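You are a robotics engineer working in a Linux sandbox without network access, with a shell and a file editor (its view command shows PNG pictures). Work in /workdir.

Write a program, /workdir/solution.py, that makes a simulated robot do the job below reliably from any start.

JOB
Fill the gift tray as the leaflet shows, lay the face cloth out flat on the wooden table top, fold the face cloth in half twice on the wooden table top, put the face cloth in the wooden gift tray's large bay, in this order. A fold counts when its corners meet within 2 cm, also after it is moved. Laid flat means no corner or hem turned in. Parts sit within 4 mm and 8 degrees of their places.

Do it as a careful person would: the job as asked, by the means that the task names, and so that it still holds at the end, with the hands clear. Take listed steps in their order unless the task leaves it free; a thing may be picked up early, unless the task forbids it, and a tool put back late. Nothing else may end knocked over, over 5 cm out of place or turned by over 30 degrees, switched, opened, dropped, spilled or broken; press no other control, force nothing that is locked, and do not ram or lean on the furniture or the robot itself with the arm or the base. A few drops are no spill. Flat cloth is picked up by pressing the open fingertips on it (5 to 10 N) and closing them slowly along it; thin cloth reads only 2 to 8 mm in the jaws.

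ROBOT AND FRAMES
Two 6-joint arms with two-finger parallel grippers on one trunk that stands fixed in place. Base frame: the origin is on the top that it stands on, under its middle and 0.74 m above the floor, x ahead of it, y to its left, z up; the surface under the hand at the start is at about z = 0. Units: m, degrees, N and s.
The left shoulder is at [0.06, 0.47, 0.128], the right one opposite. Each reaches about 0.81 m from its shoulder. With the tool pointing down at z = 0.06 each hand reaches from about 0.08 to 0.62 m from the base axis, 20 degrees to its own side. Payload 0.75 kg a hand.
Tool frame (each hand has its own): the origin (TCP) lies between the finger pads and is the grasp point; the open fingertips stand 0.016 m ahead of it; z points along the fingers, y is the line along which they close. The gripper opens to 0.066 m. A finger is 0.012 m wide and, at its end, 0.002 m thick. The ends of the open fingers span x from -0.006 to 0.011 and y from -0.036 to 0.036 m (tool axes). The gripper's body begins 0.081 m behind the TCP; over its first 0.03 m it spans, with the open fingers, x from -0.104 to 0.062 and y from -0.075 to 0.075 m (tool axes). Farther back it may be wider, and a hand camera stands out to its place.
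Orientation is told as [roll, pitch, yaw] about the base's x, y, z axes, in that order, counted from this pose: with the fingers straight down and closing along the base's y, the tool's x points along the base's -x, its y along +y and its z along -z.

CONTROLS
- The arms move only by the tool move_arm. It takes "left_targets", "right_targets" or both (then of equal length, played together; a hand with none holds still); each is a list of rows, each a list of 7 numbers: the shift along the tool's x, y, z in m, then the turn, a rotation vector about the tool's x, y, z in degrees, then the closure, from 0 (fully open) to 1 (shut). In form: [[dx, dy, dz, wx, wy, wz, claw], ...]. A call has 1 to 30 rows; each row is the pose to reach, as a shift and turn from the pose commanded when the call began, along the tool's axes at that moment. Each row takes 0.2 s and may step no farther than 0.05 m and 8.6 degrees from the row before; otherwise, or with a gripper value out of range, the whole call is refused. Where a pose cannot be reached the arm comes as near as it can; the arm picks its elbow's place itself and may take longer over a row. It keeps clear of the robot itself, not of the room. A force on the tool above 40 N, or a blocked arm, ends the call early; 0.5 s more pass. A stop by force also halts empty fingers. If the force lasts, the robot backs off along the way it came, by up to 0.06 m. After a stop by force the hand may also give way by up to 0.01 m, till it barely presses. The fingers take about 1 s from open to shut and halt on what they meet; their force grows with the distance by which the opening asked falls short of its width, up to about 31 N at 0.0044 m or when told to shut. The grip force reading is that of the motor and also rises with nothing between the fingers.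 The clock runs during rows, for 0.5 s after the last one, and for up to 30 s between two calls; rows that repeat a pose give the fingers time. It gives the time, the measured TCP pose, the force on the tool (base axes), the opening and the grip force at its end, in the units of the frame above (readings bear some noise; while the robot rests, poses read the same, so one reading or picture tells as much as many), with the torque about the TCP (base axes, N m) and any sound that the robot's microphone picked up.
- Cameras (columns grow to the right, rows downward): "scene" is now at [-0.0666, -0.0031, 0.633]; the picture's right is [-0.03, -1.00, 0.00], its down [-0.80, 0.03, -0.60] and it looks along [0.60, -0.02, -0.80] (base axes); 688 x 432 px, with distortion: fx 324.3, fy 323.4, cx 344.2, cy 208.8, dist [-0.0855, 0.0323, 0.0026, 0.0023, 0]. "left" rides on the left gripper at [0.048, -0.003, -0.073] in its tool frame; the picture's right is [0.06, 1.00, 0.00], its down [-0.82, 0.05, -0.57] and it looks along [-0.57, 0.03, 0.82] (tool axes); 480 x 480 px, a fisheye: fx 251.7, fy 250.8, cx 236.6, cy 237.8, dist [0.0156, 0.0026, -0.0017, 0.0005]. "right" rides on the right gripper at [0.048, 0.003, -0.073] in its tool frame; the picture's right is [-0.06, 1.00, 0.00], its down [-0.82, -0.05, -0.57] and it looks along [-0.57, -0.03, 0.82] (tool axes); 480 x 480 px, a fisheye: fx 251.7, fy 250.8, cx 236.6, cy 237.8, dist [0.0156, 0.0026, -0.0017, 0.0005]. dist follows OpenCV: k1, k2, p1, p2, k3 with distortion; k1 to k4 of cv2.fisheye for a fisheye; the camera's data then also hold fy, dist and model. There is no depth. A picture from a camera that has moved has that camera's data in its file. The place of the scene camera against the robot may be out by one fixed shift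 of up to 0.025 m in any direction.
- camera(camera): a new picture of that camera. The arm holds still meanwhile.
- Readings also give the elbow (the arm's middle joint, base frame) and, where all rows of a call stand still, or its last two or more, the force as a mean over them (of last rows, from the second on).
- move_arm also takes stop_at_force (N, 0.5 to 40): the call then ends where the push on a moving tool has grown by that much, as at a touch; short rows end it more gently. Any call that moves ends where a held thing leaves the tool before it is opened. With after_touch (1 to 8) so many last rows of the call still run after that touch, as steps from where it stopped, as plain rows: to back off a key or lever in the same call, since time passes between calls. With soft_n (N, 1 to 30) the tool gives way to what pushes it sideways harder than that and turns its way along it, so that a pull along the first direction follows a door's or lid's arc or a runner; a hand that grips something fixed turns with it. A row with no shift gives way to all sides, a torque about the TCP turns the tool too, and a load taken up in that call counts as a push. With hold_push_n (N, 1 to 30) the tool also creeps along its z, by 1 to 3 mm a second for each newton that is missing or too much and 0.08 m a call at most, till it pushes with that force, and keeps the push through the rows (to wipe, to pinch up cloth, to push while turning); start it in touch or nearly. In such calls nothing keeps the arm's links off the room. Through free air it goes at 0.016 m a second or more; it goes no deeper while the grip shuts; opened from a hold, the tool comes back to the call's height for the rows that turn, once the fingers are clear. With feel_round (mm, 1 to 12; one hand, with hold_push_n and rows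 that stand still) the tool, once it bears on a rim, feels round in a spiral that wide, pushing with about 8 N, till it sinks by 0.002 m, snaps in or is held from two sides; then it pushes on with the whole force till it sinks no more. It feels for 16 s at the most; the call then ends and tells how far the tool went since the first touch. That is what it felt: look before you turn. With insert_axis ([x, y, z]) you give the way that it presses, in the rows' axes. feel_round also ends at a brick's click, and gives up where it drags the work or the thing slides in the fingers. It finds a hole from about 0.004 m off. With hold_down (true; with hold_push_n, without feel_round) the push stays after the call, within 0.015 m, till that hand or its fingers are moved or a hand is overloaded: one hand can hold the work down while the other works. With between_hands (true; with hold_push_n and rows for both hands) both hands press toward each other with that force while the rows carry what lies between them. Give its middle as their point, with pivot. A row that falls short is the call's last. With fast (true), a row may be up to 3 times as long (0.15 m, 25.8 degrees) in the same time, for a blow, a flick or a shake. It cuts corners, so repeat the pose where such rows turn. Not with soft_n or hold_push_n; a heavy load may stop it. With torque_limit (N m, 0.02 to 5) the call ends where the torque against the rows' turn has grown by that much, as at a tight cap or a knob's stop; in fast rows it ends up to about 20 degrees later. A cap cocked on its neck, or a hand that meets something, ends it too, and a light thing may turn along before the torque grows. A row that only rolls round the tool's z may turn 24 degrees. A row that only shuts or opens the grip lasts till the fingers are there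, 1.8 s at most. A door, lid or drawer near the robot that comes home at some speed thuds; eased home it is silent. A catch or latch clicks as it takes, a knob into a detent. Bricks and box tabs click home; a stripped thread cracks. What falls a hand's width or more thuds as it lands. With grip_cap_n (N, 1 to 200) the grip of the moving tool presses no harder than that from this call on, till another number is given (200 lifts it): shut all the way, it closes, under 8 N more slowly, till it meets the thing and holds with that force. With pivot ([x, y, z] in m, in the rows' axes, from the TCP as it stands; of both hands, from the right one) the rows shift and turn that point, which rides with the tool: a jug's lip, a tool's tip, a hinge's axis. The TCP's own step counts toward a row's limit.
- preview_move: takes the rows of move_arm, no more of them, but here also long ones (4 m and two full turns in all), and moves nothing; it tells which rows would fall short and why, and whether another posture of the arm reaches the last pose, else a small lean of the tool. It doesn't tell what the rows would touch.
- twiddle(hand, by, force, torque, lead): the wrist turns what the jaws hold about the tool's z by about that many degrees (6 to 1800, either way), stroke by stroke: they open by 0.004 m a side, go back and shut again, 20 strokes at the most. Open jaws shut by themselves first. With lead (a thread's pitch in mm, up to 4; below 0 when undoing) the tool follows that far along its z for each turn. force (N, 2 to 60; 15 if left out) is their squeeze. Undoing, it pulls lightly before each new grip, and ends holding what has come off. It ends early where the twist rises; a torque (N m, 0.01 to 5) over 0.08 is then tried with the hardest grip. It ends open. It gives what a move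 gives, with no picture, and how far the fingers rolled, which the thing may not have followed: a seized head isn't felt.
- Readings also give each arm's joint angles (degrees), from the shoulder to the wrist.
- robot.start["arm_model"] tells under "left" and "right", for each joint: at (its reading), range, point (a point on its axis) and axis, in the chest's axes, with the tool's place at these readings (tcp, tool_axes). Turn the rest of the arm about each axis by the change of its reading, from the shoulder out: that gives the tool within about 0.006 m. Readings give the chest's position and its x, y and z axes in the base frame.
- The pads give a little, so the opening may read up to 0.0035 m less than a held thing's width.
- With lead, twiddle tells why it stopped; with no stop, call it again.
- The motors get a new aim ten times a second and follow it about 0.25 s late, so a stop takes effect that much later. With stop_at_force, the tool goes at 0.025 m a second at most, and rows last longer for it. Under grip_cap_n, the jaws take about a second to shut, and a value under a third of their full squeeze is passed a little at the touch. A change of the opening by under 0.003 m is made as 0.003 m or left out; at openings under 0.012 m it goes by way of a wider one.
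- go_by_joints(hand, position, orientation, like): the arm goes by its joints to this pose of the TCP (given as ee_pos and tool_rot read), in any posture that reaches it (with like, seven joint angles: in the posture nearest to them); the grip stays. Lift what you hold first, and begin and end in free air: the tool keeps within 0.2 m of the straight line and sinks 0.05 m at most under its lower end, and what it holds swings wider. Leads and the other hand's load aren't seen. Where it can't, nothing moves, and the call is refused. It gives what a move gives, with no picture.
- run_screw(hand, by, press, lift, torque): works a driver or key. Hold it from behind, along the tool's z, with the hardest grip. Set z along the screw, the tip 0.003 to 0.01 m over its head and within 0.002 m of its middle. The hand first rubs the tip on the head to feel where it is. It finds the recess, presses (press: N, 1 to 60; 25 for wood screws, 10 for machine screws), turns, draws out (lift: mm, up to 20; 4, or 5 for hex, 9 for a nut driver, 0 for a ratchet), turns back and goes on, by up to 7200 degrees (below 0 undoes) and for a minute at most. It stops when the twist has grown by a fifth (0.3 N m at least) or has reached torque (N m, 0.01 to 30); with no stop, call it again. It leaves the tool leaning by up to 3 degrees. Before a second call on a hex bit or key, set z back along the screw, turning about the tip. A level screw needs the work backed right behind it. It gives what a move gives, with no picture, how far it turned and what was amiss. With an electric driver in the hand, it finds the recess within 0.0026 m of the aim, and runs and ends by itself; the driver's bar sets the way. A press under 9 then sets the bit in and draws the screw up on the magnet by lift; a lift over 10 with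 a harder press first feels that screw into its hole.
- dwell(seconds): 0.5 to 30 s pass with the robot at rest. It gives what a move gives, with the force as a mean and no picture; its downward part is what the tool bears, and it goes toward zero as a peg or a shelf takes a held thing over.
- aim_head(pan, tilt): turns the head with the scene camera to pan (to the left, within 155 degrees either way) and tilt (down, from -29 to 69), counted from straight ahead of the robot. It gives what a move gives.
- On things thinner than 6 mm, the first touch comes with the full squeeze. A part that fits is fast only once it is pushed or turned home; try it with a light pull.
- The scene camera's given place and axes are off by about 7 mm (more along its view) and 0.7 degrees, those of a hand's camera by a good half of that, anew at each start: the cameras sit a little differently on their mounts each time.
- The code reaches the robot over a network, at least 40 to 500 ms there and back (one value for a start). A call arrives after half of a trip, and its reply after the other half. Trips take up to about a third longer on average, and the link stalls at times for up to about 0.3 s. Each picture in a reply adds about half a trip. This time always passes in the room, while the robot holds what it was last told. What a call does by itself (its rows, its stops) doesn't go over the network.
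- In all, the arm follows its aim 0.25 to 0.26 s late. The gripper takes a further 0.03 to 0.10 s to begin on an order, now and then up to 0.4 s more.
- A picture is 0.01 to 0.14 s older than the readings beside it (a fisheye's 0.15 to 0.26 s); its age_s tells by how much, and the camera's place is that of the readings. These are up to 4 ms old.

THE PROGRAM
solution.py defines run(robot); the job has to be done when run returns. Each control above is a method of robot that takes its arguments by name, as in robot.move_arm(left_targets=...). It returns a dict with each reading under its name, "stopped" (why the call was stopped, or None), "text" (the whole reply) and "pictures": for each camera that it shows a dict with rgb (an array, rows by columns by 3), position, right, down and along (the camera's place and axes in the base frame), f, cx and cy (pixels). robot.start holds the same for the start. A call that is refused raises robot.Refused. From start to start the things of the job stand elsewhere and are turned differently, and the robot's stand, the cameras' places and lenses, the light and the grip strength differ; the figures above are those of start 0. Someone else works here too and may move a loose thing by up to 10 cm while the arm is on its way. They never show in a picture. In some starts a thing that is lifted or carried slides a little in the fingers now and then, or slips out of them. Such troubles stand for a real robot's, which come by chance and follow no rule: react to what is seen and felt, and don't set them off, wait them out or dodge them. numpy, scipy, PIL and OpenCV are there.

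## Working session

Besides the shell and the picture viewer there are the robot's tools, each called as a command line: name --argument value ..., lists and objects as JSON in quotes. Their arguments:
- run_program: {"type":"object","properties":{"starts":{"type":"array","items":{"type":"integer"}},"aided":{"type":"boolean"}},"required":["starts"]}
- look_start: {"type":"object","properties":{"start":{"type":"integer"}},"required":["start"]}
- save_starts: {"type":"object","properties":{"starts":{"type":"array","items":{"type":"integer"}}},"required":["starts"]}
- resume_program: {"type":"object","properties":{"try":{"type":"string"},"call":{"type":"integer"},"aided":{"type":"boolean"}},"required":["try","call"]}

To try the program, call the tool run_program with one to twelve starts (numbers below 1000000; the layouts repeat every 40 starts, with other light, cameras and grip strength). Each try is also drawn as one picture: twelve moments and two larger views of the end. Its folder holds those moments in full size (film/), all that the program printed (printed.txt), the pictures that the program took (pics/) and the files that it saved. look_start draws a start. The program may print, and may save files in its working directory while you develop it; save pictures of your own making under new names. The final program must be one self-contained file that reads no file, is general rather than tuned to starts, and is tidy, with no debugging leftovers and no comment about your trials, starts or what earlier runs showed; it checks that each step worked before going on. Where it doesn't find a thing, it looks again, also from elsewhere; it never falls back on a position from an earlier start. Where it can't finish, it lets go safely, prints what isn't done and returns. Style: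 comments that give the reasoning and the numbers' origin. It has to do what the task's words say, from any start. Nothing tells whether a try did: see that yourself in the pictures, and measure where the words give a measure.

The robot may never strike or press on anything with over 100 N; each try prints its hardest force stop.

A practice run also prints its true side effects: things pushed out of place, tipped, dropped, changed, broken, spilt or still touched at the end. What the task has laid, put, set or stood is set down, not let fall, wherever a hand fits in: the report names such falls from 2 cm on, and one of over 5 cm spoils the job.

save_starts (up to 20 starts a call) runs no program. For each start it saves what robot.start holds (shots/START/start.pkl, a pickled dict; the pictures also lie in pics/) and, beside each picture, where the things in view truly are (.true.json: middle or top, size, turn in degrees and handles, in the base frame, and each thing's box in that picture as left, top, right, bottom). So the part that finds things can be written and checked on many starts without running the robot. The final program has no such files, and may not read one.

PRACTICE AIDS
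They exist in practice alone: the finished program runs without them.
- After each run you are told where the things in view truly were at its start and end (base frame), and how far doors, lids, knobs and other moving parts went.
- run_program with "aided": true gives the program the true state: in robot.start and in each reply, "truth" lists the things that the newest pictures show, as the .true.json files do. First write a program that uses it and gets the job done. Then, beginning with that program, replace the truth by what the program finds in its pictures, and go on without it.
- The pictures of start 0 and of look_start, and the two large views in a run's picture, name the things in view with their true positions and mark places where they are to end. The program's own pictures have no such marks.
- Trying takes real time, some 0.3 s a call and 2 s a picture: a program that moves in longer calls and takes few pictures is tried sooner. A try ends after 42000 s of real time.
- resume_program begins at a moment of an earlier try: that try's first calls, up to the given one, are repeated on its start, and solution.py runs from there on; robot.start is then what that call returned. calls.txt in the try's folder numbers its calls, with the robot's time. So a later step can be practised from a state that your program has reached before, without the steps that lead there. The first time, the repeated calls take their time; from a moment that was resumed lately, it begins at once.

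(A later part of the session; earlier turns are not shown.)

```bash
cd /workdir; wc -l src/*.py; cat build.py
```

```text
   162 src/a_geom.py
   345 src/b_fit.py
    98 src/c_things.py
   276 src/d_arm.py
   108 src/dbgtools.py
   152 src/dev0.py
   119 src/e_cal.py
    13 src/exp.py
   412 src/f_parts.py
   158 src/g_outline.py
   370 src/h_cloth.py
    28 src/i_run.py
  2087 src/prog.py
  4328 total
"""python3 build.py dev [main.py] | final : joins src/[a-z]_*.py into solution.py"""
import sys,glob,re
mode=sys.argv[1]; out=[]
files=sorted(glob.glob('/workdir/src/[a-z]_*.py'))
for f in files:
    lines=[l for l in open(f).read().split('\n') if not re.match(r'from [a-z]_\w+ import \*',l)]
    if mode=='final': lines=[l for l in lines if not l.rstrip().endswith('#dbg')]
    out.append('\n'.join(lines).strip('\n'))
if mode=='dev':
    out.append(open('/workdir/src/dbgtools.py').read())
    open('/workdir/src/prog.py','w').write('\n\n\n'.join(out)+'\n')
    main=open(sys.argv[2]).read() if len(sys.argv)>2 else 'import prog\ndef run(robot):\n    prog.run(Spy(robot))\n'
    open('/workdir/solution.py','w').write("import sys; sys.path.insert(0,'/workdir/src'); sys.dont_write_bytecode=True\nfrom prog import *\n"+main)
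else: open('/workdir/solution.py','w').write('\n\n\n'.join(out)+'\n')
```

```bash
cd /workdir; cat src/h_cloth.py
```

```text
from g_outline import *
# ----------------------------------------------------------------------------
# The cloth: spread, folded toward the robot, folded from right to left, laid in the bay.
# ----------------------------------------------------------------------------
LOOSE, FLAT, HALVED, QUARTERED, STOWED, FINISHED = range(6)
WORK_Y = -0.06              # middle line of the spread cloth: both hands reach all that they must from there
STAGE = vec(0.26, 0.04)     # where a corner is dragged to, within reach of both hands
PINCH_PUSH, PINCH_FORCE = 7, 14     # the full squeeze would leave lasting tucks; under 12 N the jaws stall
HEM_FORCE, HEM_OPENING = 10, 0.04
CORNER_OPENING = 0.048       # a narrower span of this stiff cloth doesn't buckle
HOVER = 0.07                # the fingertips' height for a look from the hand
# Round the second fold the outer layer's way is longer by pi times the layers' spacing, some 22 mm.
# Shifting the first fold's upper layer by half of that shares it out between the two ends.
STAGGER = 0.008
HEM_ALONG = 0.016           # a hem is gripped this far from its corners
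# The stack is let go this far beyond the bay's middle, which just leaves room for the outer finger.
RELEASE = 0.037
ASIDE = 0.022
# The way there: distance left and the fingertips' height.  The stack hangs 0.11 m, and its lowest layer fans
# out onward by 0.035 m and would tuck under; so it comes down outside the tray, whose wall then combs it back.
LANDING = ((0.155, 0.09, 0.20), (0.155, 0.09, 0.124), (0.125, 0.01, 0.11), (0.08, -0.025, 0.09), (0.031, -0.01, 0.05),
           (0.008, 0, 0.026), (0, 0, 0.018))


def holds_cloth(arm):
    return 0.002 < arm.width < 0.025        # one pinched layer reads 4 to 6 mm, two read 8 to 13


class Folder:
    def __init__(self, body, filler):
        self.body, self.filler = body, filler
        self.left, self.right = body.arms
        self.sides = {self.left: 1, self.right: -1}
        self.stage, self.sweeps = LOOSE, 0
        self.outline = None     # as the head saw it last

    # ---- seeing ----

    def overview(self, layers=1):
        park(self.body, *self.body.arms)
        self.outline = Outline(self.body.look(), 0, layers * LAYER)
        note_cloth('over', self.outline.view, self.outline)  #dbg
        return self.outline

    def close_up(self, arm, around, layers=1):
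        """The outline as the hand itself sees it, so that its own errors drop out of its moves."""
        outline = Outline(self.body.look(arm), 0, layers * LAYER, around, 0.12)
        note_cloth(arm.side, outline.view, outline)  #dbg
        # Head and hand agree to some 15 mm; beyond that someone has moved the cloth.
        if not holds_cloth(arm): log('  agree %.1f' % (1000 * outline.distance_from(self.outline)))  #dbg
        if not holds_cloth(arm) and outline.distance_from(self.outline) > 0.022:
            raise Trouble('the face cloth is not where it was')
        return outline

    def corner_from(self, arm, xy):
        corner = self.close_up(arm, xy).corner_near(xy)
        log('corner', arm.side, mm(corner.xy), 'from guess', mm(corner.xy - xy), '%.0f %.1f' % (corner.angle, 1000 * corner.rough))  #dbg
        return corner

    # ---- gripping ----

    def hover(self, spots, opening):
        """Brings the fingertips over their spots, {arm: (xy, tool axes)}."""
        self.body.move({arm: [(tips_at(xy, z, R), opening) for z in (0.10, HOVER)] for arm, (xy, R) in spots.items()})

    def press(self, spots, height, push):
        """Presses the fingertips on their spots, where the cloth is that high.  Gives where they came down."""
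        def lower(*heights, **options):
            self.body.move({arm: [(tips_at(xy, z, R), None) for z in heights] for arm, (xy, R) in spots.items()},
                           **options)

        lower(0.05, height + 0.014)
        self.body.settle(list(spots), 0.002, 4)
        lower(height - 0.002, step=0.006, touching=True)
        self.body.grip(spots, None, 5, hold_push_n=push)
        for arm, (xy, _) in spots.items(): log('landed', arm.side, mm(tips_of(arm.pose) - at(xy, 0)), STATE['reply'][arm.side + '_force'])  #dbg
        return {arm: tips_of(arm.pose)[:2] for arm in spots}

    def pinch(self, arms, force=PINCH_FORCE, thickest=0.011):
        """Shuts the pressed fingers slowly and lifts what they have got off the table.  Gives how thick it was."""
        stopped = self.body.grip(arms, 0, 5, hold_push_n=PINCH_PUSH, grip_cap_n=force)
        # The buckling cloth can pass for a slip, or stall the jaws.
        if stopped or any(arm.width > thickest for arm in arms):
            log('NOTE regrip', stopped, mm([arm.width for arm in arms]))  #dbg
            self.body.grip(arms, 0, 2, hold_push_n=PINCH_PUSH, grip_cap_n=force + 4)
        for arm in arms: log('pinched', arm.side, 'w %.4f' % arm.width, mm(tips_of(arm.pose)), STATE['reply'][arm.side + '_finger_force'])  #dbg
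        thickness = max(arm.width for arm in arms)
        self.body.lift(arms, 0.012)
        return thickness

    def carry(self, paths, step=0.025, touching=False):
        """Moves the hands that hold the cloth through their poses, {arm: [pose, ...]}."""
        goals = {arm: [(T, None) for T in path] for arm, path in paths.items()}
        if not all(map(holds_cloth, paths)) or self.body.move(goals, step, touching=touching):
            raise Trouble('the face cloth was not held')

    def take_hem(self, ends, across, lean):
        """Both hands pinch the hem between two corners, {arm: xy}; the cloth lies toward `across` of it.

        The outer finger comes down just beside the hem.  The inner one doesn't slip on the cloth, so
        the jaws gather what lies up to its spot.  Gives the corners as the hands saw them.
        """
        def spots():
            along = unit(ends[self.left] - ends[self.right])
            inward = left_of(along) * np.sign(left_of(along) @ across)
            return {arm: (ends[arm] - side * HEM_ALONG * along + 0.014 * inward,
                          down(heading(-side * along), lean, heading(-side * along))) for arm, side in self.sides.items()}

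        self.hover(spots(), HEM_OPENING)
        ends = {arm: self.corner_from(arm, xy).xy for arm, xy in ends.items()}
        self.press(spots(), LAYER, PINCH_PUSH)
        self.pinch(list(ends), force=HEM_FORCE)
        return ends

    # ---- spreading ----

    def set_down(self, ends, opening, shift=(0, 0)):
        """Lays what is pinched on the table, {arm: xy}, and undoes the pinch in touch, which irons
        its crease out.  The hands may shift meanwhile, so that a hem's inner finger stays at rest."""
        poses = {arm: tips_at(xy, 0.003, arm.aim[:3, :3]) for arm, xy in ends.items()}
        self.carry({arm: [T] for arm, T in poses.items()}, 0.008, touching=True)
        self.body.move({arm: [(pose(at(shift, 0)) @ T, opening)] for arm, T in poses.items()}, rows=6, touching=True)
        self.body.lift(ends, 0.04)

    def drag(self, corner):
        """Draws the cloth by a corner to where both hands reach it.  The pinch goes across the
        diagonal, since that also throws small flaps open."""
        arm, yaw = self.right, heading(corner.inward)
        self.hover({arm: (corner.inside(0.038), down(yaw))}, CORNER_OPENING)
        corner = self.corner_from(arm, corner.xy)
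        start = self.press({arm: (corner.inside(0.038), down(yaw))}, LAYER, PINCH_PUSH)[arm]
        self.pinch([arm])
        self.carry({arm: [tips_at(xy, z, down(yaw)) for xy, z in ((start, 0.03), (STAGE, 0.03), (STAGE, 0.016))]})
        self.set_down({arm: STAGE}, CORNER_OPENING)

    def spread(self, first, second):
        """Lifts the cloth by the hem between two corners till it hangs, and lays it down toward the robot."""
        apart = 12      # the hands lean apart, or their bodies would touch on a slack hem
        half = SIDE / 2 - HEM_ALONG - 0.006     # a little slack, lest they pull it out of each other's grip
        self.take_hem({self.left: first.xy, self.right: second.xy}, first.inward + second.inward, apart)

        def both(*way):     # x, z and lean of the fingertips; the lean lets the arms reach high enough
            return {arm: [tips_at((x, WORK_Y + side * half), z,
                                  down(-90 * side, lean, -45 * side) if lean else down(-90 * side, apart, -90 * side))
                          for x, z, lean in way] for arm, side in self.sides.items()}

        self.carry(both((0.27, 0.06, 0), (0.40, 0.315, 40), (0.49, 0.315, 45)))
        self.carry(both((0.48, 0.275, 45), (0.40, 0.24, 40)))
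        self.carry(both((0.255, 0.07, 20), (0.185, 0.016, 0)))
        self.set_down({arm: (0.175, WORK_Y + side * half) for arm, side in self.sides.items()},
                      HEM_OPENING, (-HEM_OPENING / 2, 0))

    def free_edges(self, outline):
        """Pairs of corners that have one whole edge of the cloth between them, counter-clockwise."""
        return [(a, b) for a in outline.corners for b in outline.corners
                if 0.8 < np.linalg.norm(b.xy - a.xy) / SIDE < 1.08
                and min(a.edges[0] @ unit(b.xy - a.xy), b.edges[1] @ unit(a.xy - b.xy)) > 0.9
                and outline.deviation(a.xy, b.xy) < 0.03]

    def can_take(self, arm, corner):
        return all(arm.reaches(tips_at(corner.inside(0.035), z, down(heading(corner.inward)))) for z in (0, 0.10))

    def flatten(self):
        """One step toward a flat cloth.  True if it lies flat already."""
        outline = self.overview()
        edges = sorted(self.free_edges(outline), key=lambda e: -unit(e[1].xy - e[0].xy) @ (0, -1))
        log('flatten', len(outline.corners), len(edges), '%.4f' % outline.area, mm([np.linalg.norm(a.xy - b.xy) for a, b in edges]))  #dbg
        lengths = [np.linalg.norm(a.xy - b.xy) for a, b in edges]
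        if len(edges) == 4 and min(lengths) > 0.93 * max(lengths):     # a tucked corner shortens an edge by more
            return True
        edges = [(a, b) for a, b in edges if (b.xy - a.xy)[1] < -0.1
                 and self.can_take(self.left, a) and self.can_take(self.right, b)]
        corners = [c for c in outline.corners if self.can_take(self.right, c) and c.inward @ (STAGE - c.xy) < 0.08]
        if edges:
            self.spread(*edges[0])
        elif corners:
            self.drag(min(corners, key=lambda c: c.inward @ (STAGE - c.xy)))
        return False

    def bring(self, corners, goal, ahead, layers):
        """Slides the cloth under the pressed fingertips, till its middle is at the goal and it faces ahead."""
        middle, skew = corners.mean(0), heading(corners[0] + corners[3] - corners[1] - corners[2]) - 90
        arm = self.right if self.right.reaches(tips_at(middle, 0.10, down(0))) else self.left
        self.hover({arm: (middle, down(skew))}, FULL_OPENING)
        self.press({arm: (middle, down(skew))}, layers * LAYER, 4)
        self.body.go(arm, tips_at(goal, tips_of(arm.aim)[2], down(heading(ahead))), step=0.015, touching=True)
        self.body.lift([arm], 0.05)

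    # ---- folding ----

    def swing(self, starts, ends, stations):
        """Carries the held edge over an arc; stations are (share of the way, the fingertips' height)."""
        self.carry({arm: [tips_at(starts[arm] + u * (ends[arm] - starts[arm]), z, arm.aim[:3, :3]) for u, z in stations]
                    for arm in starts})

    def unroll(self, arms, onward, opening, stroke):
        """Opens the jaws on a finished fold.  The inner finger keeps its place, lest it drag the layers;
        then it rises a little and strokes onward, which tips the gathered hem the right way."""
        self.body.move({arm: [(pose(at(onward * (opening - arm.width) / 2, 0)) @ arm.aim, opening)] for arm in arms},
                       rows=6, touching=True)
        self.body.move({arm: [(pose(at(onward * d, z)) @ arm.aim, None) for d, z in ((0, 0.012), (stroke, 0.014), (stroke, 0.06))]
                        for arm in arms}, 0.012)

    def fold_first(self, corners):
        """Both hands bring the far edge onto the near one."""
        back = unit(corners[0] - corners[3])
        far = self.take_hem({self.left: corners[3], self.right: corners[2]}, back, 0)
        near = {arm: xy + (SIDE - 0.016) * back for arm, xy in far.items()}     # the pinch draws the cloth along

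        def ends():     # the gathered hem unrolls to some 30 mm, and the stagger skews it a little
            along = unit(near[self.left] - near[self.right])
            return {arm: near[arm] + (STAGGER - side * (HEM_ALONG + 0.002)) * along - (0.028 - 0.003 * side) * left_of(along)
                    for arm, side in self.sides.items()}

        starts = {arm: tips_of(arm.aim)[:2] for arm in far}
        self.swing(starts, ends(), ((0.05, 0.03), (0.25, 0.08), (0.5, 0.095), (0.7, 0.08)))
        for arm in far:
            with contextlib.suppress(Trouble):      # if the corner is hidden now, the estimate has to do
                near[arm] = self.corner_from(arm, near[arm]).xy
        self.swing(starts, ends(), ((1, 0.028), (1, 0.012)))
        self.body.settle(self.body.arms, 0.0015, 3)
        for arm in near: log('fold1 w %.4f' % arm.width, 'end err', mm(tips_of(arm.pose) - at(ends()[arm], 0.012)))  #dbg
        self.unroll(self.body.arms, back, 0.046, 0)

    def fold_second(self, corners):
        """The right hand brings the middle of the right end, both layers, onto the left end."""
        arm, middle = self.right, 0.072
        along = unit(corners[0] - corners[1])
        ahead = -left_of(along)

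        def end_seen(guess, outward):
            """The point of an end that lies `middle` ahead of the open edge."""
            outline = self.close_up(arm, guess - 0.02 * ahead, 2)
            inner = guess - 0.04 * outward - 0.04 * ahead
            inner += (middle - outline.extent(inner + 0.015 * outward, -ahead, 0.016)) * ahead
            log('  end', mm(inner + outline.extent(inner, outward, 0.015) * outward - guess))  #dbg
            return inner + outline.extent(inner, outward, 0.015) * outward

        R = down(heading(ahead))
        self.hover({arm: (corners[1] + middle * ahead + 0.022 * along, R)}, CORNER_OPENING)
        right_end = end_seen(corners[1] + middle * ahead, -along)
        left_end = right_end + corners[0] - corners[1] - 0.018 * along      # the pinch draws the cloth along
        landed = self.press({arm: (right_end + 0.022 * along, R)}, 2 * LAYER, PINCH_PUSH)[arm]
        # From the end to the inner finger, and 11 mm by which the layers creep on when they are let go.
        held = landed - right_end + (arm.width / 2 + 0.011) * along
        held -= 2 * (held @ along) * along      # mirrored by the fold
        held -= 0.004 * ahead       # the upper layers will shift ahead by that on the way into the tray
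        # A pinch that closes no further than 11 mm has a ridge in it that slips out, and holds that much less.
        held += np.interp(self.pinch([arm]), (0.009, 0.011), (0, 0.0105)) * along
        if arm.width < 0.0055:
            raise Trouble('the pinch has missed a layer')
        # Half way over, and a little toward the robot, the hand's camera has the left end in full view.
        self.swing({arm: landed}, {arm: left_end + held - 0.02 * ahead}, ((0.05, 0.03), (0.25, 0.08), (0.55, 0.09)))
        with contextlib.suppress(Trouble):
            left_end = end_seen(left_end, along)
        self.swing({arm: landed}, {arm: left_end + held}, ((0.75, 0.072), (1, 0.038), (1, 0.02)))
        self.body.settle([arm], 0.0015, 3)
        log('fold2 held', mm(held), 'end err', mm(tips_of(arm.pose) - at(left_end + held, 0.02)))  #dbg
        self.unroll([arm], along, FULL_OPENING, 0.025)

    def needs_sweep(self, outline, corners):
        return self.sweeps < 3 and outline.is_rolled(corners)       # what three sweeps don't shift is a shadow

    def sweep(self, corners, floor=0.0):
        """Strokes a rolled-back hem to the left with the shut fingers, just above the flat layers."""
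        along = unit(corners[0] - corners[1])
        ahead = -left_of(along)
        way = [tips_at(corners[0] + 0.04 * ahead - short * along, floor + z, down(heading(ahead)))
               for short, z in ((0.11, 0.09), (0.11, 0.033), (0.005, 0.033), (0.005, 0.09))]
        self.body.go(self.left, *way[:2], opening=0.004, step=0.03)
        self.body.settle([self.left], 0.002, 3)
        self.body.go(self.left, *way[2:], step=0.012, touching=True)
        self.sweeps += 1

    # ---- into the tray ----

    def bay(self):
        """The middle of the large bay, and the way across it that leads ahead."""
        tray = self.filler.tray
        return apply(tray, at(LARGE_BAY, 0))[:2], tray[:2, 1] * np.sign(tray[0, 1])

    def stow(self, corners):
        """The left hand pinches the far edge, where the layers hang together, and lays the stack in the bay."""
        arm, aside = self.left, ASIDE

        def way(xy, ahead, *stations):
            """Poses by how far back of xy and how high the fingertips are.  The hand is rolled, so that
            the outer finger is on the table when the inner one is on the stack."""
            R = down(heading(ahead) - 90, 14, heading(-ahead))
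            return [tips_at(xy - back * ahead + left * left_of(ahead), z, R) for back, left, z in stations]

        ahead = unit(corners[2] + corners[3] - corners[0] - corners[1])
        middle = corners.mean(0) + aside * left_of(ahead)
        self.hover({arm: (middle + 0.05 * ahead, down(heading(ahead) - 90))}, FULL_OPENING)
        start = middle + (self.close_up(arm, middle + 0.075 * ahead, 4).extent(middle, ahead, 0.04) - 0.026) * ahead
        self.press({arm: (start, way(start, ahead, (0, 0, 0))[0][:3, :3])}, 0.009, PINCH_PUSH)
        self.pinch([arm], thickest=0.023)
        self.carry({arm: way(start, ahead, (0.01, 0, 0.05), (0.06, 0, 0.11), (0.10, 0, 0.20))})
        for _ in range(2):      # the second look shows whether the tray has been moved meanwhile
            self.filler.seek_tray(self.body.look())
            bay, onward = self.bay()
            end = bay + RELEASE * onward + (aside - 0.01) * left_of(onward)     # it drifts toward its open side
            self.carry({arm: way(end, onward, LANDING[0])})
        rel('hang')  #dbg
        self.carry({arm: way(end, onward, *LANDING[1:4])}, 0.016)
        self.carry({arm: way(end, onward, *LANDING[4:])}, 0.016, touching=True)
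        log('  bay', mm(bay), 'tips', mm(tips_of(arm.pose)), 'w %.4f' % arm.width)  #dbg
        self.body.go(arm, *way(end, onward, (-0.008, 0, 0.02)), opening=FULL_OPENING, rows=6, touching=True)
        self.body.go(arm, pose(UP * 0.06) @ arm.aim, step=0.012)

    def in_bay(self, points, margin):
        """Which of the points lie within the large bay, widened by the margin."""
        local = apply(np.linalg.inv(levelled(self.filler.tray)), np.insert(points, 2, 0, -1))[..., :2]
        return (np.abs(local - LARGE_BAY) < vec(*BAY_SIZE) / 2 + margin).all(-1)

    def tidy(self):
        """One step toward a cloth that lies smooth and wholly inside the bay.  True if it does already."""
        arm = self.left     # it looks from a little ahead of the bay's middle, so that its fingers hide nothing
        bay, onward = self.bay()
        self.filler.travel(pose(at(bay + (0.008, 0), 0.22), down(0)), 0.12, opening=FULL_OPENING)
        outline = Outline(self.body.look(arm), FLOOR + 3 * LAYER, FLOOR + 4 * LAYER)
        self.filler.track_tray(outline.view)
        note_cloth('bay', outline.view, outline); rel('stowed'); checkpoint('stowed', self.body, self)  #dbg
        corners = outline.rectangle(SIDE / 2, SIDE / 2, 0.035)
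        if corners is None:
            raise Trouble('the face cloth has come unfolded in the tray')
        if self.needs_sweep(outline, corners):
            log('NOTE sweep in bay')  #dbg
            self.sweep(corners, FLOOR)
        elif not self.in_bay(outline.points, 0.004).all():
            log('NOTE bring in bay')  #dbg
            self.bring(corners, bay, onward, 5)
        else:
            return True
        return False

    # ---- the whole ----

    def advance(self):
        """Looks at the cloth and takes the next step that it needs.  True once it needs none."""
        # Each step, with the cloth's size and layers before it and where its middle should be.
        steps = {FLAT: (self.fold_first, (SIDE, SIDE), 1, (0.295, WORK_Y)),
                 HALVED: (self.fold_second, (SIDE / 2, SIDE), 2, (0.23, WORK_Y)),
                 QUARTERED: (self.stow, (SIDE / 2, SIDE / 2), 4, (0.235, 0.0))}
        if self.stage not in steps:
            self.stage += self.flatten() if self.stage == LOOSE else self.tidy()
            return self.stage == FINISHED
        step, size, layers, place = steps[self.stage]
        outline = self.overview(layers)
        corners = outline.rectangle(*size, 0.025)
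        rel('step%d' % (self.stage - 1)); checkpoint('step%d' % (self.stage - 1), self.body, self, corners)  #dbg
        if self.stage == QUARTERED and self.in_bay(outline.middle, 0):
            self.stage = STOWED
        elif corners is None:
            self.stage = LOOSE
        elif self.stage == QUARTERED and self.needs_sweep(outline, corners):
            log('NOTE sweep')  #dbg
            self.sweep(corners)
        elif np.linalg.norm(corners.mean(0) - place) > 0.03 or abs(heading(corners[0] - corners[1]) - 90) > 10:
            log('NOTE bring', mm(corners.mean(0) - place))  #dbg
            self.bring(corners, place, toward(0), layers)
        else:
            step(corners)
            self.stage += 1
        return False

    def fold_and_stow(self):
        if not self.body.persist(self.advance, 24):     # without any trouble it takes seven steps
            raise Trouble('the face cloth is not ' + ('laid out flat', 'folded', 'folded twice', 'in the bay',
                                                     'lying neatly in the bay')[self.stage])
```

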